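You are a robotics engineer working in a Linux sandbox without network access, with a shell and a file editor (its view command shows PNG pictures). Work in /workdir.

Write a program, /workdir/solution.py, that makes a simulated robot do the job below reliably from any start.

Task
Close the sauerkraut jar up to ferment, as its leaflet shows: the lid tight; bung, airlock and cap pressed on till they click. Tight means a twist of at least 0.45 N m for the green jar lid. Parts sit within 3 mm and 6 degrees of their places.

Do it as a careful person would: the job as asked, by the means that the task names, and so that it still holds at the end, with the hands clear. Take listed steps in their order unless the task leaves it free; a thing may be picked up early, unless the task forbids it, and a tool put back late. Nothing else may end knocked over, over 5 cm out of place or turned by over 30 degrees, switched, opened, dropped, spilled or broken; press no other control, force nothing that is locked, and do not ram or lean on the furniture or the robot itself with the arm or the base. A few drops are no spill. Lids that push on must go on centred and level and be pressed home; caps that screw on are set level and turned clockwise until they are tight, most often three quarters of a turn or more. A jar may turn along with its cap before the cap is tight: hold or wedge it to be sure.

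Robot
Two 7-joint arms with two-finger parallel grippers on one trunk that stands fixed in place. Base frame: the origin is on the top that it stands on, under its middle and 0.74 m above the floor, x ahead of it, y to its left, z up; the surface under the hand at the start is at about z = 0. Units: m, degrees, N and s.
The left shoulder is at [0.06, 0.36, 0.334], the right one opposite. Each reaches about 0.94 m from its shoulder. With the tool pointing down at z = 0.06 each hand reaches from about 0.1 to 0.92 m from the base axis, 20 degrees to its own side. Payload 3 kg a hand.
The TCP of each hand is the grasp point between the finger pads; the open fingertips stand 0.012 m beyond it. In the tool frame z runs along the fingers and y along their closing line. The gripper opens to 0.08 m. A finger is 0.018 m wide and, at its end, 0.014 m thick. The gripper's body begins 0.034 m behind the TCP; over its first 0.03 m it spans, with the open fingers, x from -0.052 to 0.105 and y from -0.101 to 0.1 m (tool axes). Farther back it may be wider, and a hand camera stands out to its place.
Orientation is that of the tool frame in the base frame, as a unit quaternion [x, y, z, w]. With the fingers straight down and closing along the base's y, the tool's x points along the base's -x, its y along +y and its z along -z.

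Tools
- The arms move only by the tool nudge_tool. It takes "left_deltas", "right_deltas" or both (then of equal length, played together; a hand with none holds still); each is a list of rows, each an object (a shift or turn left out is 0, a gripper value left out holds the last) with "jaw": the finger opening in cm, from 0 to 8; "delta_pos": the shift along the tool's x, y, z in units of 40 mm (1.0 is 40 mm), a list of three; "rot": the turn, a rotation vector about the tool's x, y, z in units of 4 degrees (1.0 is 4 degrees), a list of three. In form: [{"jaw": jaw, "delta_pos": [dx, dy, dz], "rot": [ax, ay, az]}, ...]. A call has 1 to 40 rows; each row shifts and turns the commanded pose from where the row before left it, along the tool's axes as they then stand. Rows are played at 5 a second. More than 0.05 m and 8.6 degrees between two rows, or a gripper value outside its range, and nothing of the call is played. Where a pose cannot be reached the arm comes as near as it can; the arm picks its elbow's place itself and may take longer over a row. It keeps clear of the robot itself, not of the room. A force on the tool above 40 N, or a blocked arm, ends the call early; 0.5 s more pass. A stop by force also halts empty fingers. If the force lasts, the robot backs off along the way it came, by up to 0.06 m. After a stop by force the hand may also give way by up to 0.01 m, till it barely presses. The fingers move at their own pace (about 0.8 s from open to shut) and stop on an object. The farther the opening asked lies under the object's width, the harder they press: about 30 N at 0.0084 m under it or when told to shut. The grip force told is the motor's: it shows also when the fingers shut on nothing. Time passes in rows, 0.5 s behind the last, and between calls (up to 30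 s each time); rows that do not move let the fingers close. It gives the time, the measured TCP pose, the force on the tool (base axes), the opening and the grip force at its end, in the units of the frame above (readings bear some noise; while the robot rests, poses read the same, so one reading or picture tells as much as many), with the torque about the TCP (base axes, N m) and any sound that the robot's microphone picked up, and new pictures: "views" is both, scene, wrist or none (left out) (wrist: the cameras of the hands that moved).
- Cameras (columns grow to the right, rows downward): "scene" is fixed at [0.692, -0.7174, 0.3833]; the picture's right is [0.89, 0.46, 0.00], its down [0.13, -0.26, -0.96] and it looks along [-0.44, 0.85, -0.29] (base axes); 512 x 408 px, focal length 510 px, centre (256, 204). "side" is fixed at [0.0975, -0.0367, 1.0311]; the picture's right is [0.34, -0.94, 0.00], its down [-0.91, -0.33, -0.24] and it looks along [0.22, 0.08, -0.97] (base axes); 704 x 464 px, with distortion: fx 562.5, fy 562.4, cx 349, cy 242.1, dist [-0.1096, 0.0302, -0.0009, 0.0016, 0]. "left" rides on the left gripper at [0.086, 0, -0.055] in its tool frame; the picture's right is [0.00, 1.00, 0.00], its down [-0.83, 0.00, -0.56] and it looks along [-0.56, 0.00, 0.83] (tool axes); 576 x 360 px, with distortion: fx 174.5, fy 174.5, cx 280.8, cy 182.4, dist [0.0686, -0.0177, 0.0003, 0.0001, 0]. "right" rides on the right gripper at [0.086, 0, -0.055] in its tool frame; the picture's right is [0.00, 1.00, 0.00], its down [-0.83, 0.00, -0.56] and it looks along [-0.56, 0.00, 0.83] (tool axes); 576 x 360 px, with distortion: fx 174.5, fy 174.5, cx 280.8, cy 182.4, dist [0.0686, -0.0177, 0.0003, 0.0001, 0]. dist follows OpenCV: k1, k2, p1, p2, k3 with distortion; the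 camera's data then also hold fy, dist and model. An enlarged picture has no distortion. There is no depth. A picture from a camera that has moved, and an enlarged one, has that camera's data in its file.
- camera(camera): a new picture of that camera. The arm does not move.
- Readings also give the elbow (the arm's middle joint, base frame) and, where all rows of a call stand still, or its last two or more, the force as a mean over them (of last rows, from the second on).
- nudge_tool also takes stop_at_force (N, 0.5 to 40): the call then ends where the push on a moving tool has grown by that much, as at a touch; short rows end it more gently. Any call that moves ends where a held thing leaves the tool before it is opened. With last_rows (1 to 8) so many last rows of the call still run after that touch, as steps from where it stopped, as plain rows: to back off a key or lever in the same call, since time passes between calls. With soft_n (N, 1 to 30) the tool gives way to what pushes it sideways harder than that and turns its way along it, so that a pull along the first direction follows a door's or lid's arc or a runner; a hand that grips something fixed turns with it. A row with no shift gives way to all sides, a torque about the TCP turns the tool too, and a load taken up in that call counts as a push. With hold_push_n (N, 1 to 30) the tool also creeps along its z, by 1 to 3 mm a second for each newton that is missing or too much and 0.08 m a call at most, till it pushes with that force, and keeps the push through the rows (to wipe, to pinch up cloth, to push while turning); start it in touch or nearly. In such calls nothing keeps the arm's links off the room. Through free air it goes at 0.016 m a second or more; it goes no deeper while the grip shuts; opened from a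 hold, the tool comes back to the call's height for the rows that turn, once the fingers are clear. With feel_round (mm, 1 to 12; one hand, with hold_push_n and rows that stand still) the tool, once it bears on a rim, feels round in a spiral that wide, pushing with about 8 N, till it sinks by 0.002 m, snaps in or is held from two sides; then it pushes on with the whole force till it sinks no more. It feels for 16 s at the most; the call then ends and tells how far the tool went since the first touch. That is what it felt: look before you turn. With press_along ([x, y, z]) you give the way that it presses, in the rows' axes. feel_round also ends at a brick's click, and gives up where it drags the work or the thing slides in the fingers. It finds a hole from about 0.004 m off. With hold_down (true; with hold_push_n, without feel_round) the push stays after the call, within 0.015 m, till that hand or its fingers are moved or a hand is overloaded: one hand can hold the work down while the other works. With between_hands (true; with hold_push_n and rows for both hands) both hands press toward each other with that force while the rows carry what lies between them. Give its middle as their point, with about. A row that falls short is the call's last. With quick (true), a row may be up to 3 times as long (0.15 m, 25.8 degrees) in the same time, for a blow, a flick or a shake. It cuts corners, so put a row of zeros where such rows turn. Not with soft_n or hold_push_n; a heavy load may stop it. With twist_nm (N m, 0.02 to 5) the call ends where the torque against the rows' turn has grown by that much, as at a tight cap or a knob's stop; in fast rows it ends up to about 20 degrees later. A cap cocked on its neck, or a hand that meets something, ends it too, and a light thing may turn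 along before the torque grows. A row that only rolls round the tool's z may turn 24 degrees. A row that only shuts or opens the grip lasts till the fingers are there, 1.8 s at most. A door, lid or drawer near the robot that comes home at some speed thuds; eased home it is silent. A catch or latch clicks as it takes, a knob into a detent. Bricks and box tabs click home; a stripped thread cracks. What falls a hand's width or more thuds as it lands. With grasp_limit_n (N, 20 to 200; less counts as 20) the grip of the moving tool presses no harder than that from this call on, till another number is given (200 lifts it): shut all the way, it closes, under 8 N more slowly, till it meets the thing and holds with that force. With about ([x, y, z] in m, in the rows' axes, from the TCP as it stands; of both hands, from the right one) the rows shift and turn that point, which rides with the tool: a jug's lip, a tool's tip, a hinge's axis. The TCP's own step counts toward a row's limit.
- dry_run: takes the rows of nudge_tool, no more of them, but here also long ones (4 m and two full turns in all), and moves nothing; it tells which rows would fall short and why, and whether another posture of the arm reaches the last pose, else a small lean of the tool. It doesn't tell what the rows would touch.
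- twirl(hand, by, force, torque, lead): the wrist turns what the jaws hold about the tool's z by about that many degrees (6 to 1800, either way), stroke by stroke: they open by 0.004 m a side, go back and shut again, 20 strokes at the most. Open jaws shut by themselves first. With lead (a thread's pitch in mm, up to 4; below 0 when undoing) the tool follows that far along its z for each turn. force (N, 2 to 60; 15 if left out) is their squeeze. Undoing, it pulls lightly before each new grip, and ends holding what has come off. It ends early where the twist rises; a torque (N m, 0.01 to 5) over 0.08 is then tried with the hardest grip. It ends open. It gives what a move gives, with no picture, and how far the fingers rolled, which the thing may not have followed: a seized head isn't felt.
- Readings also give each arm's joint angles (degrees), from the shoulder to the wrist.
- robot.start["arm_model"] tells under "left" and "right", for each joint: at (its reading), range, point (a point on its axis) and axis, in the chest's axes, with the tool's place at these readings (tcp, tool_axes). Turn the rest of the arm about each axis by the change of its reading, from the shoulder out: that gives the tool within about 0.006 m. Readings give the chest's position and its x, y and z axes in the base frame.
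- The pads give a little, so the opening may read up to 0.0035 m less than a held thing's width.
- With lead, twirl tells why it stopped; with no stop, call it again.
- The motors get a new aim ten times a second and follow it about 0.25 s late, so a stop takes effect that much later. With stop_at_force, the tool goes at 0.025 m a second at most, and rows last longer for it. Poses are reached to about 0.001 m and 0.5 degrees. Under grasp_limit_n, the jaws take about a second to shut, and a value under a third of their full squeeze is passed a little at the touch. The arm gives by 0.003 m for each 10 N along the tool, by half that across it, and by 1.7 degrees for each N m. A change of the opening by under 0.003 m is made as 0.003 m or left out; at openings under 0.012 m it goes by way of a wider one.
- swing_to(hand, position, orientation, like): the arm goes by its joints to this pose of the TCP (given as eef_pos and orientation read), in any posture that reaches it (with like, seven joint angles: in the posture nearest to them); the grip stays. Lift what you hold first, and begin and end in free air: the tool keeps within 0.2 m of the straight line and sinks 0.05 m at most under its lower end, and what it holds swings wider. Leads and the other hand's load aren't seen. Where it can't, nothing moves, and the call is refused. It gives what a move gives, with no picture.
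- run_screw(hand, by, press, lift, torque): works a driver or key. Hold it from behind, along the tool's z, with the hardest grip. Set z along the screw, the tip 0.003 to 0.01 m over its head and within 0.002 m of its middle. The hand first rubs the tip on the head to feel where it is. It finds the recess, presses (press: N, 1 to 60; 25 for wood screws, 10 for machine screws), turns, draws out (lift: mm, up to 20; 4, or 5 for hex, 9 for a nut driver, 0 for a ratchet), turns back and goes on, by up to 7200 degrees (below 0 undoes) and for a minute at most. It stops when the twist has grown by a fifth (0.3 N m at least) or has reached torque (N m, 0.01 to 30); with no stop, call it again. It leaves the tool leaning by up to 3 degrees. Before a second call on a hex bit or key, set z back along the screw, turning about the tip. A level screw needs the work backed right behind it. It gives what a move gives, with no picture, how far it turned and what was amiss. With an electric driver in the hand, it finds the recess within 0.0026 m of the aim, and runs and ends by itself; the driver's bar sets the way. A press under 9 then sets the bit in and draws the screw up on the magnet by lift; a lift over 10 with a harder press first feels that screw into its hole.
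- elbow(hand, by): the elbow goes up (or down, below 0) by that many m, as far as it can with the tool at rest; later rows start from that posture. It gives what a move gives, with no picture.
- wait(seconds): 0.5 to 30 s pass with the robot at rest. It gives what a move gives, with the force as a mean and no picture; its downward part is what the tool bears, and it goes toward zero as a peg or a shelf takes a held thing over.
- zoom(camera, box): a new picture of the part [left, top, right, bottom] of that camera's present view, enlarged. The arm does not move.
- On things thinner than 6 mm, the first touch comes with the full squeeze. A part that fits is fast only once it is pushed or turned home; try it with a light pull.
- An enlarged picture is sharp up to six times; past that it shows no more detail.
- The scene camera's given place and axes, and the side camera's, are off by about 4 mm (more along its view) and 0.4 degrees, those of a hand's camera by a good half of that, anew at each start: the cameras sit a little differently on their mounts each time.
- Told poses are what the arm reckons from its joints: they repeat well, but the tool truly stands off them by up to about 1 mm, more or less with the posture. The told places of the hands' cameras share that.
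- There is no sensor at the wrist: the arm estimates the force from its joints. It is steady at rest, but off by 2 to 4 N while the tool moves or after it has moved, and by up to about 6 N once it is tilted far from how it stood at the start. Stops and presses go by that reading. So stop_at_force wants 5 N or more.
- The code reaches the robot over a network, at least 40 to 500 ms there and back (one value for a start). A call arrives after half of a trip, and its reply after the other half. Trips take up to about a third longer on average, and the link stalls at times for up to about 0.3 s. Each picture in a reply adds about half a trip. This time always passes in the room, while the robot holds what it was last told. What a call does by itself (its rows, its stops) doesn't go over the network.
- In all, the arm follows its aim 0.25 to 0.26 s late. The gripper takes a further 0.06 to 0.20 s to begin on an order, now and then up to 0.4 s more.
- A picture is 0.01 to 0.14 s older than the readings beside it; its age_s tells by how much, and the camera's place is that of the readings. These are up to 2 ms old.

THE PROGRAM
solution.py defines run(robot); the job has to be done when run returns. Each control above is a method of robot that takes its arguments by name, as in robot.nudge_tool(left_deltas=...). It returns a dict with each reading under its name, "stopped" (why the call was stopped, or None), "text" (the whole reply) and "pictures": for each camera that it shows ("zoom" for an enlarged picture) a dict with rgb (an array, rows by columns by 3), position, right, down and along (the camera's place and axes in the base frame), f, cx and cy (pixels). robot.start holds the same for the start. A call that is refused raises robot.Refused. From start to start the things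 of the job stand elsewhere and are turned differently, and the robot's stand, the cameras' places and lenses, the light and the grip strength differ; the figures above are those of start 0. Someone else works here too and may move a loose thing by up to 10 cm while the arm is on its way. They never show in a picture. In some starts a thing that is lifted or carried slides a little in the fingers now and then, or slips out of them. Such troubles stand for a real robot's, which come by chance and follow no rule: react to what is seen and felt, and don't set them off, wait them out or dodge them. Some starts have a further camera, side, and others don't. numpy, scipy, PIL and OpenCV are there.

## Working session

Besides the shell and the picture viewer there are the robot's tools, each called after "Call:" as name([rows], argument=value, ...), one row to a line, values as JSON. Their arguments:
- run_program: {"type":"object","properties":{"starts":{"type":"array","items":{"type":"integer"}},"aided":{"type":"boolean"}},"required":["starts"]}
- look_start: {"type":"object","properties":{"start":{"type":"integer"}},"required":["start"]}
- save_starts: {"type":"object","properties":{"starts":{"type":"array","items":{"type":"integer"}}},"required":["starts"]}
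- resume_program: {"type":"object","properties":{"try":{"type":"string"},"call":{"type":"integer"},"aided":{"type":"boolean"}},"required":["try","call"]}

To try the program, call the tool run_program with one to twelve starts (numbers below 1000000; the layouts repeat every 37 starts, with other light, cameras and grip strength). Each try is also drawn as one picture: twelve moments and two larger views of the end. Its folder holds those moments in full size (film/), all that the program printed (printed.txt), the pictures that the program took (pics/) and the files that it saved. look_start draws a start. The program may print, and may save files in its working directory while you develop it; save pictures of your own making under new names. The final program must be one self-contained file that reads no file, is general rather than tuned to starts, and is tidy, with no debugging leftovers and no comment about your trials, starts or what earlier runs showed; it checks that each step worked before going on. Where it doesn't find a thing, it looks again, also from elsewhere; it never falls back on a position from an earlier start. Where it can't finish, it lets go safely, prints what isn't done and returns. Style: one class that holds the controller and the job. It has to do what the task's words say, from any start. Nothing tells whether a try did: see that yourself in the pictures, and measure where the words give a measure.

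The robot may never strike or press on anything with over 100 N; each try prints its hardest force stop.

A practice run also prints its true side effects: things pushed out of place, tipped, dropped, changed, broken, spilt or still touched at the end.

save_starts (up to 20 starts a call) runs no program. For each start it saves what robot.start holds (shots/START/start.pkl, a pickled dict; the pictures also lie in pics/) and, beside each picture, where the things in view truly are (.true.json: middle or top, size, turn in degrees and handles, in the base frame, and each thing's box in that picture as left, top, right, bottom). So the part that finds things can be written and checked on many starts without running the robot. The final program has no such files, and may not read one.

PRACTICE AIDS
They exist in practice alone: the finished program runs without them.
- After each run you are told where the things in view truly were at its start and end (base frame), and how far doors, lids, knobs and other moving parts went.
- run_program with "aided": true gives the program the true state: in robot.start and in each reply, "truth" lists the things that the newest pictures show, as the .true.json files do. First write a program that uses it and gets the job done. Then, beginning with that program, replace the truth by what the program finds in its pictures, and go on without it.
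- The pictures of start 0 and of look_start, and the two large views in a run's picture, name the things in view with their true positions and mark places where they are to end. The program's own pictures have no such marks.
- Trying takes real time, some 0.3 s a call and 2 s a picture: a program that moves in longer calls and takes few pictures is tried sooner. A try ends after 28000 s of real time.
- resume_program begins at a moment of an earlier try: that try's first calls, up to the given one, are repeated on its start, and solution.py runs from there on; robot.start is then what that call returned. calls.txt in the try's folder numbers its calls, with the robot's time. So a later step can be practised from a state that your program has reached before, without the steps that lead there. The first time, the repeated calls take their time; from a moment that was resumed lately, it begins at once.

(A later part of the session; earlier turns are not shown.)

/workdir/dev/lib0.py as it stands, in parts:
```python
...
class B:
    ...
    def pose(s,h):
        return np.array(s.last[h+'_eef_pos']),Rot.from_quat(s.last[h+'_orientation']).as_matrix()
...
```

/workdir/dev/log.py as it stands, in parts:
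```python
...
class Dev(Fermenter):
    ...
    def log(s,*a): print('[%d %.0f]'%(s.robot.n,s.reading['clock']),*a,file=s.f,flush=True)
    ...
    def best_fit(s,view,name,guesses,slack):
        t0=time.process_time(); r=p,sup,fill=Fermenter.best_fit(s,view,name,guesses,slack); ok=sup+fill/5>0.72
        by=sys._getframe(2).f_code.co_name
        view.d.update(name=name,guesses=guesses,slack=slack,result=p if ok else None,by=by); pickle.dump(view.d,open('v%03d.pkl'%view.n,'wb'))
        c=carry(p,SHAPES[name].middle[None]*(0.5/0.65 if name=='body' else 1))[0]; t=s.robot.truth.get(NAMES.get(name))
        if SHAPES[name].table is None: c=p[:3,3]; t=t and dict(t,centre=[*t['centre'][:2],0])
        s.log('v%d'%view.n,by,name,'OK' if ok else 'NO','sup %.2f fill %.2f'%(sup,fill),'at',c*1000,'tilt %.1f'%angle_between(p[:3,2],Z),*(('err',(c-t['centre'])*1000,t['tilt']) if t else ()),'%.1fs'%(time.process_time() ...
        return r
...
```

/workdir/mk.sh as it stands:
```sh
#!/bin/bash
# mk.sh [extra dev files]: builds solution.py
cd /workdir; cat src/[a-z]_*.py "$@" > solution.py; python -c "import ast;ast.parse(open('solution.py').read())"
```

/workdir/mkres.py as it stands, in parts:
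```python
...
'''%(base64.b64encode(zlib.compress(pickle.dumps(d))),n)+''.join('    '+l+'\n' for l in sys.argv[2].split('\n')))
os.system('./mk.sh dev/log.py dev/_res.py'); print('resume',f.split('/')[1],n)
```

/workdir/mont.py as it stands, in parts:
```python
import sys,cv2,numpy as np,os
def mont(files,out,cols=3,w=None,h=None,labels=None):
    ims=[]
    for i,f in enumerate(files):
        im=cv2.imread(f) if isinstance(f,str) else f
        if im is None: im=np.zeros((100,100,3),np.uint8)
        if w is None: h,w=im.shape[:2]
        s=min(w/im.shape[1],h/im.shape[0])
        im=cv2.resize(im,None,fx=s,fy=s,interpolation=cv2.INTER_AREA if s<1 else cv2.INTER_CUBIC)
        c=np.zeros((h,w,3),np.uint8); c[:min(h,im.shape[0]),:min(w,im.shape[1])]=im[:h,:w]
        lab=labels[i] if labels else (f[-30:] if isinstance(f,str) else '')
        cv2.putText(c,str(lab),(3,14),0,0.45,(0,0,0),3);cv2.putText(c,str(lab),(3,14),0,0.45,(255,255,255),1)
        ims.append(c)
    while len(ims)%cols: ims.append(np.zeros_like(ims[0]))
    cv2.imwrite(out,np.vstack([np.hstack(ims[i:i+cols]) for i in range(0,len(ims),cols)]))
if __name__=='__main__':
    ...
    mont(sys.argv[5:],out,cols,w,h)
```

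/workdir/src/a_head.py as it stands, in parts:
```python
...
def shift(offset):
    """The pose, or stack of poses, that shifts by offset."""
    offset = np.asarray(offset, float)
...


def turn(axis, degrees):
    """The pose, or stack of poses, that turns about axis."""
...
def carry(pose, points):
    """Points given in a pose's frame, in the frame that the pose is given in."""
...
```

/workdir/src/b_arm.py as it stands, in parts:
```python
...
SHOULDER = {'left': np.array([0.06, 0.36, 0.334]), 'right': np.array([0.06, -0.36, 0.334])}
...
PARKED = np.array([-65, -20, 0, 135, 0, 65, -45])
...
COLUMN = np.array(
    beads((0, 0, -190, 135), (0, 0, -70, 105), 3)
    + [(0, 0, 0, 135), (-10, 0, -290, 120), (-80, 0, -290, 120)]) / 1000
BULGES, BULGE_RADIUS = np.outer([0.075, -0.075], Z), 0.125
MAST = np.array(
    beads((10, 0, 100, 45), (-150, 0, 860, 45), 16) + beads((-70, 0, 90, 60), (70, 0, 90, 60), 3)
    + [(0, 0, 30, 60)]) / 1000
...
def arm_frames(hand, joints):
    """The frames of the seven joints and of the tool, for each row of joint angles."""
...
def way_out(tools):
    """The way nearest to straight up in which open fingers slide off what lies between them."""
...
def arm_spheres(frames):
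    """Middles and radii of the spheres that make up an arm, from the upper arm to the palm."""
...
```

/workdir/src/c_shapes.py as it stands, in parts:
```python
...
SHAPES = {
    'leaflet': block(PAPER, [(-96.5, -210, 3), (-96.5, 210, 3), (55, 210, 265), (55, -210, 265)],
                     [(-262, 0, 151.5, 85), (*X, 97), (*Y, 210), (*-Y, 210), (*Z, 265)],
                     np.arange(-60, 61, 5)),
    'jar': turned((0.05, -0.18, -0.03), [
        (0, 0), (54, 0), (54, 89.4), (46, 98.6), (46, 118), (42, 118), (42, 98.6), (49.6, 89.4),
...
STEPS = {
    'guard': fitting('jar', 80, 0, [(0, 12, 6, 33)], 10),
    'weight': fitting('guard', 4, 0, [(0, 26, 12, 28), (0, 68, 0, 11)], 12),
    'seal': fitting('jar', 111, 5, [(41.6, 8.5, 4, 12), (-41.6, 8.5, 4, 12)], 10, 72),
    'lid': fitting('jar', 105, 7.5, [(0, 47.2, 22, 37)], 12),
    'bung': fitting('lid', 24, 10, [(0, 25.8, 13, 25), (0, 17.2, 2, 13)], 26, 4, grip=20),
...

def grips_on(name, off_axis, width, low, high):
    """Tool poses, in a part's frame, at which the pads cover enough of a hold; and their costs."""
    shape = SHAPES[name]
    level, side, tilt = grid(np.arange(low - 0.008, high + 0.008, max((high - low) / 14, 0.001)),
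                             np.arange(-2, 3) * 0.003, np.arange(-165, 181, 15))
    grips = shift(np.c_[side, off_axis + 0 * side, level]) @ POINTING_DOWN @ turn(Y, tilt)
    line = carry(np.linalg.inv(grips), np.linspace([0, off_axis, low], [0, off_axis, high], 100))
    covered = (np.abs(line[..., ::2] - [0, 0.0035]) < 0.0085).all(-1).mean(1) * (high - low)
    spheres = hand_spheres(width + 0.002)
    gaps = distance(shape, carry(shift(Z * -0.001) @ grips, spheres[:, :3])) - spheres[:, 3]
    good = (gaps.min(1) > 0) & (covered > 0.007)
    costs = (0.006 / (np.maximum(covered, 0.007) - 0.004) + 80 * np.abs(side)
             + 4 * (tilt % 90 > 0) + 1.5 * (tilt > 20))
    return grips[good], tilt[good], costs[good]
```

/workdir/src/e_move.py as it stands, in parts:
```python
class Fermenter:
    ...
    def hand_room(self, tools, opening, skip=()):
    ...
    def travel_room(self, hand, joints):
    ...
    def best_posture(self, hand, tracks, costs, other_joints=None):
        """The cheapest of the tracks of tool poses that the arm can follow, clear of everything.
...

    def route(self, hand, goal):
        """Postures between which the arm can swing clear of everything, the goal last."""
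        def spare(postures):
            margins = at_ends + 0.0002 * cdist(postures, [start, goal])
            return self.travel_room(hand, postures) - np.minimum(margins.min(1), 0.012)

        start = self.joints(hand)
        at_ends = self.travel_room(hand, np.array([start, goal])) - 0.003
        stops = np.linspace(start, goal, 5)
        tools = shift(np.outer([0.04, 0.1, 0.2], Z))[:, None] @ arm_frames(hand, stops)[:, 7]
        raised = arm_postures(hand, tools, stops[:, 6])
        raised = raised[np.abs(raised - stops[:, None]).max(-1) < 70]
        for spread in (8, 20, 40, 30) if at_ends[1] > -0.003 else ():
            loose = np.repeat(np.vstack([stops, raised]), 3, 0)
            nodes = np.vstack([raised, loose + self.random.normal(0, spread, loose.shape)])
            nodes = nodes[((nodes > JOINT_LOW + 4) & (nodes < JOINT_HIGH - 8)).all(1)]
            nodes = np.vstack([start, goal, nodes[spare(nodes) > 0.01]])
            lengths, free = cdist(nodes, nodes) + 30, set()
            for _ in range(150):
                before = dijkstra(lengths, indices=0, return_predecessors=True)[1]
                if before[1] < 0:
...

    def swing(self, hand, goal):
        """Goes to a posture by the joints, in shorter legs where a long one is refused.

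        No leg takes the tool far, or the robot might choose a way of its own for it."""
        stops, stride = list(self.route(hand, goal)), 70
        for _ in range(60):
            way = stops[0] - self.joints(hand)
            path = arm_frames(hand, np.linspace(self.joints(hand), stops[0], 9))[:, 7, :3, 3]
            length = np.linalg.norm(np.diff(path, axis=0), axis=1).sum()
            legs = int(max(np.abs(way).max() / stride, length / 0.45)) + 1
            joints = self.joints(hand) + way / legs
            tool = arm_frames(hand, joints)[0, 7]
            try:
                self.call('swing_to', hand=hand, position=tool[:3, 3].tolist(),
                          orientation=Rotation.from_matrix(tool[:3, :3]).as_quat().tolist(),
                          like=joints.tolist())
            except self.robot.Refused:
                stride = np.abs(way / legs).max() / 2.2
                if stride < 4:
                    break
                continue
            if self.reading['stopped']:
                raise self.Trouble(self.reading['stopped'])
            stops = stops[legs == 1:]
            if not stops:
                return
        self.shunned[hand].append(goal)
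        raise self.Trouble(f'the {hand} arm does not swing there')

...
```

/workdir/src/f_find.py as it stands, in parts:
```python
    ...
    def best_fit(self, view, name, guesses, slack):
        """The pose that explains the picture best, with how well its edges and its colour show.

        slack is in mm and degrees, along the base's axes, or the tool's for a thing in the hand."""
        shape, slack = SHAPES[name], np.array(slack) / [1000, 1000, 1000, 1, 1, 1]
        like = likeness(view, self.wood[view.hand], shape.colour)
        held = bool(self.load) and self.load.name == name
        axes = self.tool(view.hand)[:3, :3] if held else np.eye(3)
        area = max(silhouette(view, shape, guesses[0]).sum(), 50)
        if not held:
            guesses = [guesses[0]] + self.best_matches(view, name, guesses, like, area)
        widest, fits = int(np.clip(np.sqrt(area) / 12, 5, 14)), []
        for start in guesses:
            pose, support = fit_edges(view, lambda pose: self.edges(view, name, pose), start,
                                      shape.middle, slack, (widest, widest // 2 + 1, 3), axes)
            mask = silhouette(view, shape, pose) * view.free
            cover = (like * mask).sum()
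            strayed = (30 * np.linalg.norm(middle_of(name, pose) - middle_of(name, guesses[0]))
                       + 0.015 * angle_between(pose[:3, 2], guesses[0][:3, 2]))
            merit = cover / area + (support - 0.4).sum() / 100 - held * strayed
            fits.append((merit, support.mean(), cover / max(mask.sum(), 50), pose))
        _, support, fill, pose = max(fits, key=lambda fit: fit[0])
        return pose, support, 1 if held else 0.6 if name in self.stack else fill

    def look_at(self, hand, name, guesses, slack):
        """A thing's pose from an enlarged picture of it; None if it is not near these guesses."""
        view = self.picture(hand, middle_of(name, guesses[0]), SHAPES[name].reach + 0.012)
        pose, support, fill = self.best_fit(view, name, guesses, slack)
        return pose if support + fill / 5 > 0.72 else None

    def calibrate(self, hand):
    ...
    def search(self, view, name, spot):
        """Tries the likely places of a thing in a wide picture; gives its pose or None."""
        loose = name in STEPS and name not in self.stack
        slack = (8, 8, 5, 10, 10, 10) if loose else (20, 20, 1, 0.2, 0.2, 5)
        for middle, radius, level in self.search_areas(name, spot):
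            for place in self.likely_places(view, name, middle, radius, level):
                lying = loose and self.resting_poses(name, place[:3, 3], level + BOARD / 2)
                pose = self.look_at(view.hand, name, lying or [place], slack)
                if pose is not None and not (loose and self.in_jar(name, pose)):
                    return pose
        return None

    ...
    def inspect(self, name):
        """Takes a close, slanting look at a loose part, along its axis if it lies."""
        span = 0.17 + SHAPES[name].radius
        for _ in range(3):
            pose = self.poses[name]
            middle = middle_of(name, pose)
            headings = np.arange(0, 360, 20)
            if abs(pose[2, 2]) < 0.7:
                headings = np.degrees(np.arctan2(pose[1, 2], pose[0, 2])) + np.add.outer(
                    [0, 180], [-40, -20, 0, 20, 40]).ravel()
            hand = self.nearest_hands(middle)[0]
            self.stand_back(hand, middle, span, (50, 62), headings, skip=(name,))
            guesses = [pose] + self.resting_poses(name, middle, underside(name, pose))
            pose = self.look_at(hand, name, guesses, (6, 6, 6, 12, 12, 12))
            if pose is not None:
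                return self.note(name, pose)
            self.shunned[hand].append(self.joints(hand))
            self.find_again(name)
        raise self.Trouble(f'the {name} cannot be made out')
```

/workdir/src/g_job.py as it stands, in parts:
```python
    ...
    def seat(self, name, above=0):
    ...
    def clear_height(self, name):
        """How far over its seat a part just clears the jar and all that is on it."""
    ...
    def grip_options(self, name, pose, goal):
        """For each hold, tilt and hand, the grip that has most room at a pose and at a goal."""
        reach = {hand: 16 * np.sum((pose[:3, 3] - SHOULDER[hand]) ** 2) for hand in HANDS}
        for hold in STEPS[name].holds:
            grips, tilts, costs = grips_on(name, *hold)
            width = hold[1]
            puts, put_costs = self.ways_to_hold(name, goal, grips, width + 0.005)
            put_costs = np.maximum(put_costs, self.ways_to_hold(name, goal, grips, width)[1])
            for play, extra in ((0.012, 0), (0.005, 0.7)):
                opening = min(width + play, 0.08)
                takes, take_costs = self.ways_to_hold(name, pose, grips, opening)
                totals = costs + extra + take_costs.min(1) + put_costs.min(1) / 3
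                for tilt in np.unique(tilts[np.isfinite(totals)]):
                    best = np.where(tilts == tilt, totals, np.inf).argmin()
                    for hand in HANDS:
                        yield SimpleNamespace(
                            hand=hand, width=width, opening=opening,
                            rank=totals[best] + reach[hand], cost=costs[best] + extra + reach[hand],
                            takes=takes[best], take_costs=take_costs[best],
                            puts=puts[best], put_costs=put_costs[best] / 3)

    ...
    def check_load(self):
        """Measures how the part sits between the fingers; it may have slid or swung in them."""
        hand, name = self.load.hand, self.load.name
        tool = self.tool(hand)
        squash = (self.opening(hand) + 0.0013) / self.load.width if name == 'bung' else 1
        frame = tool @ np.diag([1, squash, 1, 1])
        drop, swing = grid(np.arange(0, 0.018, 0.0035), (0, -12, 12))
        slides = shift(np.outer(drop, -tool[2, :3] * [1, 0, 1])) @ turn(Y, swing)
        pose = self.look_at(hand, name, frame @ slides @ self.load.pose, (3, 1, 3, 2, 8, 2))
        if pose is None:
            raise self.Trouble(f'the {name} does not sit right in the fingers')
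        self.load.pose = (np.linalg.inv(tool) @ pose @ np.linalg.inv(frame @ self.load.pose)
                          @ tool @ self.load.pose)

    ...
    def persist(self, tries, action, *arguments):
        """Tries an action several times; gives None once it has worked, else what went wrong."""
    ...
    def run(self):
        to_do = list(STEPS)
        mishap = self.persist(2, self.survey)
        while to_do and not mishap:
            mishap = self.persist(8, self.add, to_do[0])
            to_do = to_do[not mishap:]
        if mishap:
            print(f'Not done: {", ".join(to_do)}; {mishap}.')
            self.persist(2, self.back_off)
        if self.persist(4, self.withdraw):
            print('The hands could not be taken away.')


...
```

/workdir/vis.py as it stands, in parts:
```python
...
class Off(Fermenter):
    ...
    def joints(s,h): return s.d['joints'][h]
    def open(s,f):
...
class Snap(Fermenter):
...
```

```bash
cd /workdir; python - <<'E'
import re,glob,numpy as np
rows=[]
for f in glob.glob('runs/07[0-5]_*/log.txt'):
    for l in open(f):
        m=re.search(r'v(\d+) (\w+) (\w+) (OK|NO) sup ([\d.]+) fill ([-\d.]+) .* err \[(.*?)\]',l)
        if m: rows.append((m[2],m[3],m[4],float(m[5]),float(m[6]),np.linalg.norm([float(x) for x in m[7].split()]),f,m[1]))
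for by in ('take','inspect','check_load','check_host','seen_on_seat'):
    R=[r for r in rows if r[0]==by]
    good=[r for r in R if r[5]<4]; bad=[r for r in R if r[5]>=4]
    print(by,len(good),len(bad))
    print('  lowest good',[(r[1],r[2],r[3],r[4],r[6][5:-8],r[7]) for r in sorted(good,key=lambda r:r[3]+r[4]/5)[:8]])
    print('  best bad',[(r[1],r[2],r[3],r[4],round(r[5]),r[6][5:-8],r[7]) for r in sorted(bad,key=lambda r:-r[3]-r[4]/5)[:8]])
E
cat > t34.py <<'E'
from vis import *
import glob
for f in sorted(glob.glob('runs/075_start28/s*take_cap.pkl')): print(f)
E
python t34.py; grep -n "" runs/075_start28/swings.txt | tail -32 | cut -c1-150
```

```text
take 367 4
  lowest good [('body', 'NO', 0.71, 0.05, '075_start28', '59'), ('body', 'OK', 0.73, 0.04, '073_start28', '68'), ('body', 'OK', 0.74, 0.04, '075_start28', '61'), ('bung', 'OK', 0.72, 0.71, '075_start13', '53'), ('body', 'OK', 0.72, 0.84, '072_start10', '63'), ('bell', 'OK', 0.81, 0.39, '075_start8', '66'), ('body', 'OK', 0.74, 0.78, '072_start15', '60'), ('bell', 'OK', 0.89, 0.05, '072_start19', '63')]
  best bad [('body', 'OK', 0.74, 0.72, 26, '072_start16', '65'), ('seal', 'NO', 0.32, -0.52, 19, '071_start16', '38'), ('seal', 'NO', 0.27, -0.6, 72, '072_start7', '38'), ('bung', 'NO', 0.28, -0.99, 51, '073_start26', '57')]
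inspect 400 14
  lowest good [('bung', 'OK', 0.58, 0.85, '073_start33', '56'), ('body', 'OK', 0.66, 0.84, '073_start35', '57'), ('body', 'OK', 0.67, 0.82, '072_start22', '65'), ('body', 'OK', 0.7, 0.81, '072_start22', '62'), ('body', 'OK', 0.71, 0.78, '072_start22', '64'), ('body', 'OK', 0.71, 0.79, '072_start22', '60'), ('body', 'OK', 0.72, 0.81, '075_start22', '67'), ('bung', 'OK', 0.76, 0.62, '075_start13', '52')]
  best bad [('body', 'OK', 0.73, 0.71, 25, '072_start16', '63'), ('guard', 'NO', 0.45, 0.52, 20, '075_start2', '24'), ('guard', 'NO', 0.32, 0.11, 49, '073_start27', '27'), ('lid', 'NO', 0.33, -0.32, 58, '071_start14', '44'), ('guard', 'NO', 0.44, -1.0, 77, '072_start10', '25'), ('bung', 'NO', 0.39, -0.98, 58, '073_start26', '58'), ('seal', 'NO', 0.3, -0.57, 23, '071_start16', '39'), ('seal', 'NO', 0.3, -0.61, 75, '072_start7', '39')]
check_load 348 4
  lowest good [('body', 'OK', 0.54, 1.0, '072_start15', '61'), ('weight', 'OK', 0.55, 1.0, '072_start23', '40'), ('body', 'OK', 0.56, 1.0, '073_start35', '59'), ('body', 'OK', 0.56, 1.0, '072_start15', '71'), ('body', 'OK', 0.57, 1.0, '072_start15', '67'), ('weight', 'OK', 0.57, 1.0, '072_start23', '38'), ('guard', 'OK', 0.58, 1.0, '073_start28', '29'), ('body', 'OK', 0.58, 1.0, '072_start15', '65')]
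  best bad [('body', 'OK', 0.83, 1.0, 24, '072_start16', '66'), ('body', 'OK', 0.83, 1.0, 25, '072_start16', '68'), ('body', 'OK', 0.79, 1.0, 24, '072_start16', '67'), ('weight', 'OK', 0.67, 1.0, 5, '072_start23', '34')]
check_host 807 8
  lowest good [('jar', 'OK', 0.67, 0.6, '072_start10', '44'), ('jar', 'OK', 0.68, 0.6, '071_start18', '42'), ('jar', 'OK', 0.68, 0.6, '075_start28', '46'), ('jar', 'OK', 0.69, 0.6, '072_start18', '40'), ('jar', 'OK', 0.7, 0.6, '075_start0', '43'), ('jar', 'OK', 0.7, 0.6, '073_start32', '43'), ('jar', 'OK', 0.71, 0.6, '072_start16', '43'), ('jar', 'OK', 0.71, 0.6, '071_start12', '49')]
  best bad [('bung', 'OK', 0.84, 0.6, 5, '072_start15', '68'), ('bung', 'OK', 0.75, 0.6, 4, '072_start15', '70'), ('bung', 'OK', 0.74, 0.6, 5, '072_start15', '64'), ('bung', 'OK', 0.73, 0.6, 4, '072_start15', '66'), ('bung', 'OK', 0.66, 0.6, 5, '072_start15', '62'), ('jar', 'NO', 0.25, 0.6, 42, '075_start22', '28'), ('jar', 'NO', 0.24, 0.6, 63, '072_start17', '22'), ('jar', 'NO', 0.21, 0.6, 38, '071_start17', '22')]
seen_on_seat 465 0
  lowest good [('bung', 'OK', 0.72, 0.6, '075_start13', '57'), ('bung', 'OK', 0.72, 0.6, '073_start29', '56'), ('bell', 'OK', 0.73, 0.6, '072_start10', '75'), ('bell', 'OK', 0.74, 0.6, '073_start29', '70'), ('bell', 'OK', 0.76, 0.6, '075_start11', '72'), ('bung', 'OK', 0.76, 0.6, '072_start18', '57'), ('bell', 'OK', 0.76, 0.6, '073_start25', '70'), ('bung', 'OK', 0.77, 0.6, '075_start2', '60')]
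  best bad []
runs/075_start28/s386_take_cap.pkl
runs/075_start28/s389_take_cap.pkl
runs/075_start28/s392_take_cap.pkl
runs/075_start28/s399_take_cap.pkl
87:337 right [ 57.4 -15.3   5.3 141.9  -7.5  75.  -33.8] [ 56.6 -15.3   6.  141.9  -7.2  75.1 -34.2]
88:338 right [ 45.6 -23.9  11.  153.6   5.8  50.1 -38. ] [ 45.5 -23.9  11.1 153.6   6.2  50.2 -38.4]
89:351 right [ 22.1  -8.2   1.  167.6 -12.1  29.2 -26. ] [ 20.9  -8.3   2.2 167.7 -11.9  29.  -26.2]
90:354 right [ 42.5   4.8 -23.2 154.9 -81.6   0.1 -29.2] [ 39.1   4.7 -20.  154.9 -81.7   0.3 -29.5]
91:355 right [  64.    17.7  -48.4  142.1 -151.5  -28.7  -32. ] [  62.8   17.3  -47.2  142.1 -152.3  -28.5  -31.6]
92:363 right [  62.    11.7  -40.7  143.4 -130.2  -17.3  -33.2] [  59.3   11.3  -37.7  143.1 -132.1  -17.1  -31.4]
93:364 right [  58.3    5.3  -30.9  144.7 -109.8   -5.6  -33.5] [  55.9    5.1  -28.7  144.8 -109.4   -5.6  -34.3]
94:365 right [ 55.3  -0.9 -22.3 146.4 -87.2   6.  -36.2] [ 59.3  -0.9 -26.5 146.3 -87.5   5.6 -36. ]
95:366 right [ 57.8  -6.9 -19.  147.9 -65.2  17.2 -38. ] [ 54.6  -6.9 -15.9 148.  -64.9  17.  -38.4]
96:367 right [ 54.1 -12.9  -9.5 149.5 -42.7  28.7 -40.3] [ 55.5 -12.9 -10.9 149.5 -43.4  29.  -40. ]
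97:368 right [ 54.3 -18.9  -3.8 151.1 -20.8  40.6 -42. ] [ 53.2 -18.9  -2.6 151.1 -20.4  40.6 -42.3]
98:369 right [ 53.1 -24.8   3.3 152.6   1.8  52.2 -44. ] [ 52.4 -24.8   4.  152.6   2.1  52.3 -44.1]
99:383 right [  44.9  -24.9    5.3  151.2    9.1   70.2 -104.2] [  45.2  -24.9    4.9  151.2    9.    70.2 -104.1]
100:384 right [  41.9  -16.9    3.   155.9   15.3   74.1 -164. ] [  43.   -16.8    2.   155.8   15.    74.2 -163.9]
101:387 right [  17.9  -19.3   27.6  155.4   21.6   76.8 -170. ] [  17.8  -19.3   27.7  155.3   21.5   77.1 -170. ]
102:390 right [  62.5  -25.7  -26.8  162.2   11.6   68.9 -146. ] [  62.   -25.7  -26.2  162.1   11.7   69.1 -146.4]
103:393 right [  77.8  -23.   -19.4  148.9   -5.6   81.3 -176.6] [  75.7  -22.9  -17.2  149.1   -5.1   81.2 -177.3]
104:394 right [  94.1  -14.6  -24.4  151.6  -10.7   77.1 -182. ] [  91.8  -14.3  -22.   151.7  -10.2   76.9 -182.7]
105:397 right [  45.8  -23.9   10.8  153.7    5.7   50.  -128. ] [  46.4  -23.9   10.1  153.6    5.3   50.2 -127.8]
106:400 right [  52.1  -33.3   14.5  153.5    7.3   38.1 -130.2] [  53.   -33.2   13.6  153.5    6.5   38.3 -129.7]
107:401 right [  62.4  -17.2   -0.7  152.5  -47.2   16.1 -135.1] [  61.4  -17.3    0.3  152.7  -46.6   15.9 -135.7]
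108:402 right [  71.4   -1.2  -14.5  151.7 -100.7   -6.2 -140.8] [  65.5   -1.2   -8.5  151.1 -103.4   -6.3 -137.8]
109:403 right [  81.3   14.8  -29.3  150.6 -154.7  -28.3 -146. ] [  77.7   14.3  -25.4  150.5 -156.7  -28.  -144.3]
110:412 right [  73.5    3.6  -16.9  149.8 -135.6  -14.6 -120.2] [  77.2    3.5  -20.9  150.3 -133.9  -14.7 -122.3]
111:413 right [  70.4   -1.7  -11.3  150.2 -107.3    3.7 -105.7] [  78.1   -1.9  -19.   150.3 -107.5    3.9 -105.6]
112:414 right [ 68.8  -7.   -6.9 150.1 -80.9  22.3 -89.1] [ 67.8  -7.   -5.9 150.2 -81.2  22.3 -88.7]
113:415 right [ 58.9 -12.1   5.7 150.  -54.4  40.6 -72.3] [ 57.7 -12.3   6.9 150.1 -54.2  40.5 -72.6]
114:416 right [ 50.1 -17.3  17.3 149.8 -27.6  59.  -56. ] [ 49.2 -17.4  18.2 149.9 -27.5  58.9 -56. ]
115:425 right [ 60.3 -24.1  -4.  153.3  -2.1  50.8 -62. ] [ 60.8 -24.3  -4.5 153.4  -2.4  50.8 -61.9]
116:438 right [ -2.3 -22.1  -2.  144.2  -0.8  57.9 -53.7] [ -1.7 -22.   -2.7 144.1  -1.1  57.7 -53.5]
117:439 right [-33.4 -21.   -1.4 139.6  -0.6  61.4 -49.2] [-31.8 -20.9  -2.8 139.4  -1.2  61.5 -48.9]
118:440 right [-65. -20.   0. 135.   0.  65. -45.] [-65.6 -19.9   0.5 135.    0.1  65.  -45.1]
```

```bash
cd /workdir; cat > t34.py <<'E'
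from vis import *
for f,goal in (('s386',[63.7,14.,16.4,150.8,154.3,-26.8,-86.]),('s389',[81.,14.8,-28.8,150.6,-155.1,-28.2,34.]),('s392',[64.3,13.9,15.8,150.9,154.3,-26.8,94.])):
    s=Snap('runs/075_start28/%s_take_cap.pkl'%f); goal=np.array(goal); hand='right'
    print(f,s.joints(hand),s.joints('left'))
    print((s.travel_room(hand,np.linspace(s.joints(hand),goal,12))*1000).round())
    ok=0;t=time.time()
    for k in range(4):
        try: r=s.route(hand,goal); ok+=1
        except s.Trouble: pass
    print('ok',ok,time.time()-t)
s=Snap('runs/075_start28/s386_take_cap.pkl'); name='cap'; pose=s.poses[name]; loose=STEPS[name].loose
goal=s.seat(name,loose); rise=s.clear_height(name)+0.025-loose
for grip in sorted(s.grip_options(name,pose,goal),key=lambda o:o.rank)[:14]:
    wi=np.stack([shift(0.07*way_out(grip.takes))@grip.takes,grip.takes],1); wd=shift([Z*rise,Z*0])@grip.puts[:,None]
    try:
        a,sp,j=s.best_posture(grip.hand,wi,grip.take_costs,PARKED); b,_,j2=s.best_posture(grip.hand,wd,grip.put_costs,PARKED)
        print(grip.hand,'%.1f %.1f %.1f = %.1f'%(grip.cost,a,b,grip.cost+a+b),j,j2)
    except s.Trouble as e: print(grip.hand,e)
E
python t34.py; grep -h "^\[.*\] take " runs/07[235]_*/log.txt | grep -v " v[0-9]" | python -c "
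import sys,re
n=0;F=[]
for l in sys.stdin:
    j=[float(x) for x in re.findall(r'\[(.*?)\]',l)[-1].split()]; n+=1
    if abs(j[4])>80: F.append(l.split()[3]+' '+l.split()[4])
import collections; print(n,len(F),collections.Counter(F))"
```

```text
s386 [  43.   -16.8    2.   155.8   14.9   74.2 -163.7] [-64.9 -20.1   0.  135.1   0.1  65.  -44.9]
[ 31.  17.   5.  -4.  -8. -14. -27. -34. -24. -16.   6.  11.]
ok 1 2.904367685317993
s389 [  17.9  -19.3   27.6  155.4   21.4   77.1 -170. ] [-64.9 -20.1   0.  135.1   0.1  65.  -44.9]
[ 33. -11. -10.  16.  10. -17. -20. -30. -12. -18.  -4.   5.]
ok 0 4.030237913131714
s392 [  61.9  -25.7  -26.1  162.1   11.7   69.2 -146.4] [-64.9 -20.1   0.  135.2   0.1  65.  -44.9]
[ 27.   2. -10.  -1.  -5. -13. -24. -24. -19. -10. -24.  12.]
ok 1 3.2927141189575195
right the right arm has no posture for this
right the right arm has no posture for this
left the left arm has no posture for this
right 7.2 7.6 1.0 = 15.8 [  80.79   14.81  -28.66  150.6  -154.99  -28.22   34.  ] [  45.45  -11.77    0.43  143.57   25.74   68.95 -140.  ]
right 7.2 8.1 1.0 = 16.3 [ 63.69  13.96  16.39 150.83 154.25 -26.85  94.  ] [  36.23  -16.79   15.69  147.17   16.99   61.02 -146.  ]
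right 7.2 6.8 1.4 = 15.4 [ 63.69  13.96  16.39 150.83 154.25 -26.85 -86.  ] [ 50.29 -23.16  11.26 156.15 -14.78  45.76 -86.  ]
right the right arm has no posture for this
left the left arm has no posture for this
right 7.9 7.6 1.0 = 16.5 [  80.79   14.81  -28.66  150.6  -154.99  -28.22   34.  ] [  45.45  -11.77    0.43  143.57   25.74   68.95 -140.  ]
right 7.9 7.0 1.4 = 16.3 [ 64.03  14.11  15.99 150.81 154.21 -26.69 -86.  ] [ 50.08 -23.06  11.46 156.22 -14.74  45.57 -86.  ]
right 8.0 7.4 1.0 = 16.5 [ 63.35  13.82  16.81 150.85 154.3  -27.01  94.  ] [  36.16  -16.9    15.74  147.1    17.01   61.2  -146.  ]
right the right arm has no posture for this
right 8.7 7.4 1.6 = 17.6 [  80.79   14.81  -28.66  150.6  -154.99  -28.22 -146.  ] [ 41.6  -10.92  23.97 141.45 -18.41  70.37 -38.  ]
right the right arm has no posture for this
323 59 Counter({'cap right': 20, 'weight left': 11, 'bell right': 9, 'guard left': 7, 'body right': 5, 'bung right': 5, 'seal left': 1, 'lid left': 1})
```

```bash
cd /workdir; cat > t35.py <<'E'
from vis import *
import inspect,textwrap
src=open('src/e_move.py').read()
a=src.index('    def route(self'); b=src.index('    def swing(self')
base=textwrap.dedent(src[a:b])
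line="    raised = raised[np.abs(raised - stops[:, None]).max(-1) < 70]\n"
assert line in base
V={'base':base}
for name,offs in {'A':[[0,0,0,-25,0,0,0],[0,-20,0,-25,0,0,0]],'B':[[0,0,0,-20,0,0,0],[0,0,0,-40,0,0,0]],'C':[[0,-15,0,-30,0,0,0]],'D':[[0,0,0,-35,0,0,0]]}.items():
    V[name]=base.replace(line,line+"    raised = np.vstack([raised,*(stops+o for o in %s)])\n"%offs)
for k,code in V.items():
    ns={}; exec(code,globals(),ns); out=[]
    for f,goal in (('s386',[63.7,14.,16.4,150.8,154.3,-26.8,-86.]),('s389',[81.,14.8,-28.8,150.6,-155.1,-28.2,34.]),('s392',[64.3,13.9,15.8,150.9,154.3,-26.8,94.])):
        s=Snap('runs/075_start28/%s_take_cap.pkl'%f); ok=0; t=time.time()
        for i in range(4):
            try: r=ns['route'](s,'right',np.array(goal)); ok+=1
            except s.Trouble: r=[]
        out.append('%d n%d %.1fs'%(ok,len(r),(time.time()-t)/4))
    print(k,out)
    if len(r): print(r.round())
E
python t35.py
```

```text
base ['1 n0 0.7s', '0 n0 1.0s', '1 n2 0.8s']
[[ 30. -17. -38. 166.  79. -20. -64.]
 [ 64.  14.  16. 151. 154. -27.  94.]]
A ['4 n2 0.2s', '0 n0 1.9s', '2 n3 1.7s']
[[ 62. -16. -16. 134.  47.  45. -86.]
 [ 64. -22. -35. 158. 118. -18.  30.]
 [ 64.  14.  16. 151. 154. -27.  94.]]
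B ['3 n2 0.9s', '0 n0 2.0s', '1 n0 1.8s']
C ['4 n2 0.2s', '1 n4 1.2s', '1 n3 1.0s']
[[ 66. -33. -12. 161.  46.  47. -81.]
 [ 50.   2.  -7. 160. 112. -10.  16.]
 [ 64.  14.  16. 151. 154. -27.  94.]]
D ['2 n2 0.8s', '0 n0 1.5s', '1 n3 1.0s']
[[ 66. -33. -12. 161.  46.  47. -81.]
 [ 50.   2.  -7. 160. 112. -10.  16.]
 [ 64.  14.  16. 151. 154. -27.  94.]]
```

```bash
cd /workdir; python - <<'E'
s=open('t35.py').read()
a=s.index("for name,offs"); b=s.index("for k,code")
s=s[:a]+'''for name,arms in {'A':[[0,-20,0,125]],'B':[[0,-15,0,125],[30,-15,0,125]],'C':[[20,-10,0,130]],'D':[[20,0,0,130]],'E':[[20,-10,0,115]]}.items():
    V[name]=base.replace(line,line+"    raised = np.vstack([raised,*(np.c_[np.tile(o,(5,1)),stops[:,4:]] for o in %s)])\\n"%arms)
del V['base']
'''+s[b:]
open('t35.py','w').write(s)
E
python t35.py
```

```text
A ['1 n0 1.0s', '0 n0 1.6s', '2 n3 1.0s']
[[ 66. -33. -12. 161.  46.  47. -81.]
 [ 50.   2.  -7. 160. 112. -10.  16.]
 [ 64.  14.  16. 151. 154. -27.  94.]]
B ['1 n0 1.6s', '0 n0 2.0s', '1 n0 1.6s']
C ['1 n0 1.0s', '0 n0 1.6s', '1 n3 1.1s']
[[ 66. -33. -12. 161.  46.  47. -81.]
 [ 50.   2.  -7. 160. 112. -10.  16.]
 [ 64.  14.  16. 151. 154. -27.  94.]]
D ['1 n0 1.0s', '0 n0 1.5s', '1 n3 0.9s']
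[[ 66. -33. -12. 161.  46.  47. -81.]
 [ 50.   2.  -7. 160. 112. -10.  16.]
 [ 64.  14.  16. 151. 154. -27.  94.]]
E ['1 n0 1.0s', '0 n0 1.6s', '1 n3 1.0s']
[[ 66. -33. -12. 161.  46.  47. -81.]
 [ 50.   2.  -7. 160. 112. -10.  16.]
 [ 64.  14.  16. 151. 154. -27.  94.]]
```

```bash
cd /workdir; cat > t36.py <<'E'
from vis import *
s=Snap('runs/075_start28/s389_take_cap.pkl'); hand='right'
goal=np.array([81.,14.8,-28.8,150.6,-155.1,-28.2,34.])
def parts(j):
    fr=arm_frames(hand,j); m,r=arm_spheres(fr)
    def bt(m,r,sp): return ((cdist(m.reshape(-1,3),sp[:,:3])-sp[:,3]).min(1).reshape(len(m),-1)-r).min(1)
    sh=np.linalg.norm(carry(fr[:,1],BULGES)[:,:,None]-m[:,None,7:],axis=-1)
    return np.c_[bt(m,r,MAST),bt(m[:,3:],r[3:],COLUMN+[*SHOULDER[hand],0]),(sh-BULGE_RADIUS-r[7:]).min((1,2)),s.hand_room(fr[:,7],0.08),fr[:,7,2,3]-0.06,s.travel_room(hand,j),fr[:,7,:3,3]]*1000
print('mast col bulge hand z all')
print(parts(np.linspace(s.joints(hand),goal,12)).round())
for arm in ([20,-10,0,130],):
    a=np.r_[arm,s.joints(hand)[4:]]; b=np.r_[arm,goal[4:]]
    print(parts(np.linspace(a,b,8)).round()); print(parts(np.linspace(b,goal,10)).round())
E
python t36.py
```

```text
mast col bulge hand z all
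[[ 142.   93.   93.   33.  149.   33.  216. -141.  209.]
 [ 155.   94.   98.  -11.  135.  -11.  265. -153.  195.]
 [ 175.   96.   87.  -10.  127.  -10.  311. -147.  187.]
 [ 175.   87.   78.   16.  122.   16.  346. -124.  182.]
 [ 174.   72.   71.   10.  116.   10.  364.  -89.  176.]
 [ 177.   60.   69.  -17.  107.  -17.  361.  -51.  167.]
 [ 146.   53.   73.  -20.   94.  -20.  338.  -19.  154.]
 [ 107.   52.   64.  -30.   75.  -30.  298.   -2.  135.]
 [  65.   58.   58.  -12.   56.  -12.  251.   -7.  116.]
 [  37.   69.   59.  -18.   38.  -18.  206.  -37.   98.]
 [  43.   50.   65.   -4.   28.   -4.  173.  -88.   88.]
 [  48.    5.   58.   27.   31.    5.  161. -153.   91.]]
[[ 239.  125.  237.   61.  266.   61.  441. -151.  326.]
 [ 239.  125.  210.   64.  269.   64.  515. -204.  329.]
 [ 239.  125.  184.   86.  307.   86.  581. -218.  367.]
 [ 239.  125.  165.  118.  350.  118.  617. -187.  410.]
 [ 239.  125.  159.  126.  371.  125.  612. -134.  431.]
 [ 239.  125.  159.  100.  356.  100.  570.  -91.  416.]
 [ 239.  125.  168.   97.  314.   97.  509.  -88.  374.]
 [ 239.  125.  182.  130.  271.  125.  451. -139.  331.]]
[[ 239.  125.  182.  130.  271.  125.  451. -139.  331.]
 [ 241.  125.  175.  116.  234.  116.  422. -121.  294.]
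 [ 240.  125.  164.  103.  199.  103.  390. -107.  259.]
 [ 235.  125.  149.   64.  167.   64.  356.  -97.  227.]
 [ 199.  125.  135.   33.  136.   33.  321.  -93.  196.]
 [ 161.  111.  120.    1.  109.    1.  285.  -95.  169.]
 [ 128.   84.  104.  -21.   84.  -21.  250. -102.  144.]
 [ 104.   57.   88.  -19.   63.  -19.  217. -115.  123.]
 [  75.   31.   73.   11.   45.   11.  187. -132.  105.]
 [  48.    5.   58.   27.   31.    5.  161. -153.   91.]]
```

```bash
cd /workdir; python - <<'E'
s=open('t35.py').read()
a=s.index("for name,arms"); b=s.index("for k,code")
s=s[:a]+'''for name,offs in {'A':[[0,-20,0,0,0,0,0]],'B':[[0,-20,0,-15,0,0,0],[0,-40,0,-15,0,0,0]],'C':[[0,-30,0,-20,0,0,0]],'D':[[0,-15,0,-15,0,0,0],[0,-30,0,-30,0,0,0]]}.items():
    V[name]=base.replace(line,line+"    raised = np.vstack([raised,*(stops+o for o in %s)])\\n"%offs)
V['E']=base.replace("nodes = np.vstack([raised, loose","nodes = np.vstack([raised, *self.random.normal([start, goal], 15, (60, 2, 7)), loose")
V['F']=base.replace("nodes = np.vstack([raised, loose","nodes = np.vstack([raised, *self.random.normal([start, goal], spread, (60, 2, 7)), loose")
del V['base']
'''+s[b:]
open('t35.py','w').write(s)
E
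python t35.py
```

```text
A ['4 n3 0.2s', '4 n3 0.4s', '4 n3 0.6s']
[[ -4. -29.  18. 147.  53.  64. -95.]
 [ 64.  -6.  16. 151. 154. -27.  94.]
 [ 64.  14.  16. 151. 154. -27.  94.]]
B ['4 n2 0.2s', '4 n2 0.4s', '1 n0 1.7s']
C ['4 n2 0.1s', '4 n2 0.2s', '2 n3 0.9s']
[[ 66. -33. -12. 161.  46.  47. -81.]
 [ 50.   2.  -7. 160. 112. -10.  16.]
 [ 64.  14.  16. 151. 154. -27.  94.]]
D ['4 n2 0.1s', '2 n0 1.4s', '1 n0 1.6s']
E ['2 n3 1.7s', '3 n3 1.5s', '2 n3 1.6s']
[[  57.  -29.  -15.  148.   23.   66. -136.]
 [  49.  -20.   24.  150.  151.  -27.   96.]
 [  64.   14.   16.  151.  154.  -27.   94.]]
F ['2 n3 1.7s', '2 n0 1.9s', '2 n2 1.4s']
[[ 23. -76.  38. 150. 145. -27.  98.]
 [ 64.  14.  16. 151. 154. -27.  94.]]
```

```bash
cd /workdir; python - <<'E'
def sub(f,a,b):
    s=open(f).read(); assert s.count(a)==1,(f,a,s.count(a)); open(f,'w').write(s.replace(a,b))
c='src/c_shapes.py'; d='src/d_see.py'; e='src/e_move.py'; f='src/f_find.py'; g='src/g_job.py'
sub(e,"""        raised = raised[np.abs(raised - stops[:, None]).max(-1) < 70]
""","""        raised = np.vstack([raised[np.abs(raised - stops[:, None]).max(-1) < 70],
                            stops - [0, 20, 0, 0, 0, 0, 0]])
""")
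sub(c,'''def grips_on(name, off_axis, width, low, high):
    """Tool poses, in a part's frame, at which the pads cover enough of a hold; and their costs."""
''','''def grips_at(name, off_axis, width, low, high):
    """Tool poses, in a part's frame, at which the pads cover enough of a hold; tilts; costs."""
''')
sub(c,'''    return grips[good], tilt[good], costs[good]
''','''    return grips[good], tilt[good], costs[good]


def grips_on(name):
    """The width and the grips of each hold; a long part can also be taken by its ends."""
    for hold in STEPS[name].holds:
        yield hold[1], *grips_at(name, *hold)
    shape, tilts = SHAPES[name], np.array([-90, 90])
    if shape.height > 1.5 * shape.radius:
        grips = shift(Z * shape.height / 2) @ turn(X, tilts) @ shift(Z * -0.0035)
        yield shape.height, grips, tilts, np.full(2, 8)
''')
sub(g,'''        for hold in STEPS[name].holds:
            grips, tilts, costs = grips_on(name, *hold)
            width = hold[1]
''','''        for width, grips, tilts, costs in grips_on(name):
''')
# thresholds
sub(f,"        return pose, support, 1 if held else 0.6 if name in self.stack else fill\n","        return pose, support, fill\n")
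sub(f,'''    def look_at(self, hand, name, guesses, slack):
        """A thing's pose from an enlarged picture of it; None if it is not near these guesses."""
''','''    def look_at(self, hand, name, guesses, slack, enough=0.6):
        """A thing's pose from an enlarged picture of it; None if it is not near these guesses.

        enough is the share of its edges that has to show; with None, its colour counts too."""
''')
sub(f,"        return pose if support + fill / 5 > 0.72 else None\n","        return pose if support > (enough or 0.72 - fill / 5) else None\n")
sub(f,"""        slack = (8, 8, 5, 10, 10, 10) if loose else (20, 20, 1, 0.2, 0.2, 5)
""","""        slack = (8, 8, 5, 10, 10, 10) if loose else (20, 20, 1, 0.2, 0.2, 5)
        enough = 0.6 if name in self.stack else None
""")
sub(f,"lying or [place], slack)","lying or [place], slack, enough)")
sub(f,"guesses, (6, 6, 6, 12, 12, 12))","guesses, (6, 6, 6, 12, 12, 12), None)")
sub(g,"self.load.pose, (3, 1, 3, 2, 8, 2))","self.load.pose, (3, 1, 3, 2, 8, 2), 0.5)")
sub(g,"self.persist(8, self.add","self.persist(12, self.add")
sub('dev/log.py',"; ok=sup+fill/5>0.72\n","; ok=sup>(sys._getframe(1).f_locals['enough'] or 0.72-fill/5)\n")
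E
./mk.sh dev/log.py; awk 'length>100{print FILENAME":"FNR": "$0}' src/*.py; sed -i '/^def probe/,/^probe(pose)/d' t33.py; cat >> t33.py <<'E'
print(f.pose[:3,3],f.width,f.opening,f.hand,f.joints,(pose@f.pose)[:3,:3])
E
python t33.py | tail -32
```

```text
stand [ 395.8  -231.48    8.98] [-0.  0.  1.] 0.06472381119164237
large board [309.63 249.79  -1.19] [ 0. -0.  1.] 81.74976506903843
guard [339.48   4.21  79.63] [-0.  0.  1.] 1.5712442897213805e-05
weight [339.47   4.22  83.63] [0. 0. 1.] 0.0
seal [339.49   4.01 110.63] [0. 0. 1.] 0.0
lid [339.56   4.07 104.63] [0. 0. 1.] -6.790363016399914e-05
bung [339.59   4.08 128.63] [0. 0. 1.] 0.0
seating None
[ 0.43 -0.38  0.03] [1. 0. 0.] 18.3 10.2
[ 0.45 -0.41  0.03] [0.71 0.71 0.  ] 17.9 10.8
[ 0.48 -0.43  0.03] [0. 1. 0.] 17.7 10.6
[ 0.51 -0.41  0.03] [-0.71  0.71  0.  ] 17.9 10.6
[ 0.53 -0.38  0.03] [-1.  0.  0.] 18.0 10.4
[ 0.51 -0.35  0.03] [-0.71 -0.71  0.  ] 18.5 10.2
[ 0.48 -0.33  0.03] [-0. -1.  0.] 19.0 9.9
[ 0.45 -0.35  0.03] [ 0.71 -0.71  0.  ] 19.2 9.9
[ 0.33 -0.38  0.03] [1. 0. 0.] 18.4 10.1
[ 0.35 -0.41  0.03] [0.71 0.71 0.  ] 17.8 10.3
[ 0.38 -0.43  0.03] [0. 1. 0.] 17.7 10.5
[ 0.41 -0.41  0.03] [-0.71  0.71  0.  ] 17.8 12.8
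[ 0.43 -0.38  0.03] [-1.  0.  0.] 18.3 13.2
[ 0.41 -0.35  0.03] [-0.71 -0.71  0.  ] 18.7 12.6
[ 0.38 -0.33  0.03] [-0. -1.  0.] 18.9 9.6
[ 0.35 -0.35  0.03] [ 0.71 -0.71  0.  ] 19.5 9.5
[ 0.41 -0.04  0.03] [1. 0. 0.] 19.5 13.2
[ 0.43 -0.07  0.03] [0.71 0.71 0.  ] 18.3 12.5
[ 0.46 -0.09  0.03] [0. 1. 0.] 18.5 None
[ 0.49 -0.07  0.03] [-0.71  0.71  0.  ] 17.8 13.9
[ 0.51 -0.04  0.03] [-1.  0.  0.] None 14.9
[ 0.49 -0.01  0.03] [-0.71 -0.71  0.  ] 18.0 None
[0.46 0.01 0.03] [-0. -1.  0.] 18.7 15.4
[ 0.43 -0.01  0.03] [ 0.71 -0.71  0.  ] None 11.0Traceback (most recent call last):
  File "/workdir/t33.py", line 10, in <module>
    print(f.pose[:3,3],f.width,f.opening,f.hand,f.joints,(pose@f.pose)[:3,:3])
          ^^^^^^
AttributeError: 'NoneType' object has no attribute 'pose'
```

```bash
cd /workdir; cat mkres.py; ls dev; sed -n 255,263p runs/075_start7/calls.txt | cut -c1-140
```

```text
# mkres.py SNAPGLOB 'body of MAIN' : builds a resume program
import sys,glob,pickle,base64,zlib,os,numpy as np
f=glob.glob(sys.argv[1])[0]; d=pickle.load(open(f,'rb')); d.pop('reading')
d['lens']={h:d['lens'][h] for h in ('left','right')}
for h in d['lens']: d['lens'][h]['rgb']=d['lens'][h]['rgb'].shape
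n=int(os.path.basename(f)[1:4])
open('dev/_res.py','w').write('''import base64,zlib
BLOB=%r
def run(robot):
    robot.start.setdefault('pictures',{})
    s=Dev(robot); s.__dict__.update(pickle.loads(zlib.decompress(base64.b64decode(BLOB))))
    for h in s.lens: s.lens[h]['rgb']=np.zeros(s.lens[h]['rgb'],np.uint8)
    s.robot.n=%d; s.settled=False
    try: MAIN(s)
    except Exception as e:
        s.log(traceback.format_exc()[-500:]); s.snap('fail'); print('FAILED',repr(e))
    final(s)
def MAIN(s):
'''%(base64.b64encode(zlib.compress(pickle.dumps(d))),n)+''.join('    '+l+'\n' for l in sys.argv[2].split('\n')))
os.system('./mk.sh dev/log.py dev/_res.py'); print('resume',f.split('/')[1],n)
_res.py
collect.py
e1.py
e2.py
e3.py
e4.py
e5.py
e6.py
e7.py
e8.py
exp.py
kin0.py
lib0.py
log.py
x1.txt
255 382.2 s nudge_tool
256 383.3 s nudge_tool
257 385.1 s nudge_tool
258 386.6 s nudge_tool
259 388.1 s nudge_tool
260 389.7 s swing_to
261 390.9 s wait
262 391.2 s zoom
263 408.6 s nudge_tool
```

```bash
cd /workdir; python mkres.py 'runs/075_start7/s259_add_body.pkl' "for k in ('body','bell','cap'): s.log(s.persist(4,s.add,k))
s.withdraw()"
```

```text
resume 075_start7 259
```

Call:
resume_program(try="075_start7", call=259, aided=true)

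```text
start 7: the program ran to its end; ended at 2308 s after 425 calls; force stops 0; side effects: none; picture: runs/076_start7/film.png
truly, at the start (base frame, m): sauerkraut jar middle [0.341, 0.004, 0.059], turned 24.0 degrees; cabbage guard middle [0.26, 0.408, 0.023], turned -10.0 degrees; stoneware weight middle [0.256, 0.263, 0.024], turned 89.0 degrees; jar seal middle [0.433, 0.356, 0.012], turned 123.0 degrees; airlock bell middle [0.397, -0.148, 0.027], turned -90.0 degrees; green jar lid middle [0.363, 0.181, 0.028], turned -98.0 degrees; rubber bung middle [0.332, -0.125, 0.022], turned 76.0 degrees; airlock body middle [0.494, -0.169, 0.018], turned 3.0 degrees; airlock cap middle [0.3, -0.274, 0.014], turned -119.0 degrees; fermenting jar leaflet middle [0.618, -0.071, 0.133], turned -96.0 degrees; airlock board middle [0.355, -0.19, 0.017], turned -90.0 degrees; jar parts board middle [0.312, 0.248, 0.005], turned -98.0 degrees
truly, at the end (base frame, m): sauerkraut jar middle [0.34, 0.004, 0.059], turned 23.0 degrees; cabbage guard middle [0.34, 0.004, 0.097], turned -43.0 degrees; stoneware weight middle [0.34, 0.005, 0.098], turned 90.0 degrees; jar seal middle [0.34, 0.003, 0.117], turned 75.0 degrees; airlock bell middle [0.351, -0.155, 0.027], turned -93.0 degrees; green jar lid middle [0.34, 0.004, 0.123], turned 88.0 degrees; rubber bung middle [0.34, 0.004, 0.142], turned 104.0 degrees; airlock body middle [0.468, -0.156, 0.02], turned -72.0 degrees; airlock cap middle [0.416, -0.362, 0.007], turned -119.0 degrees
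```

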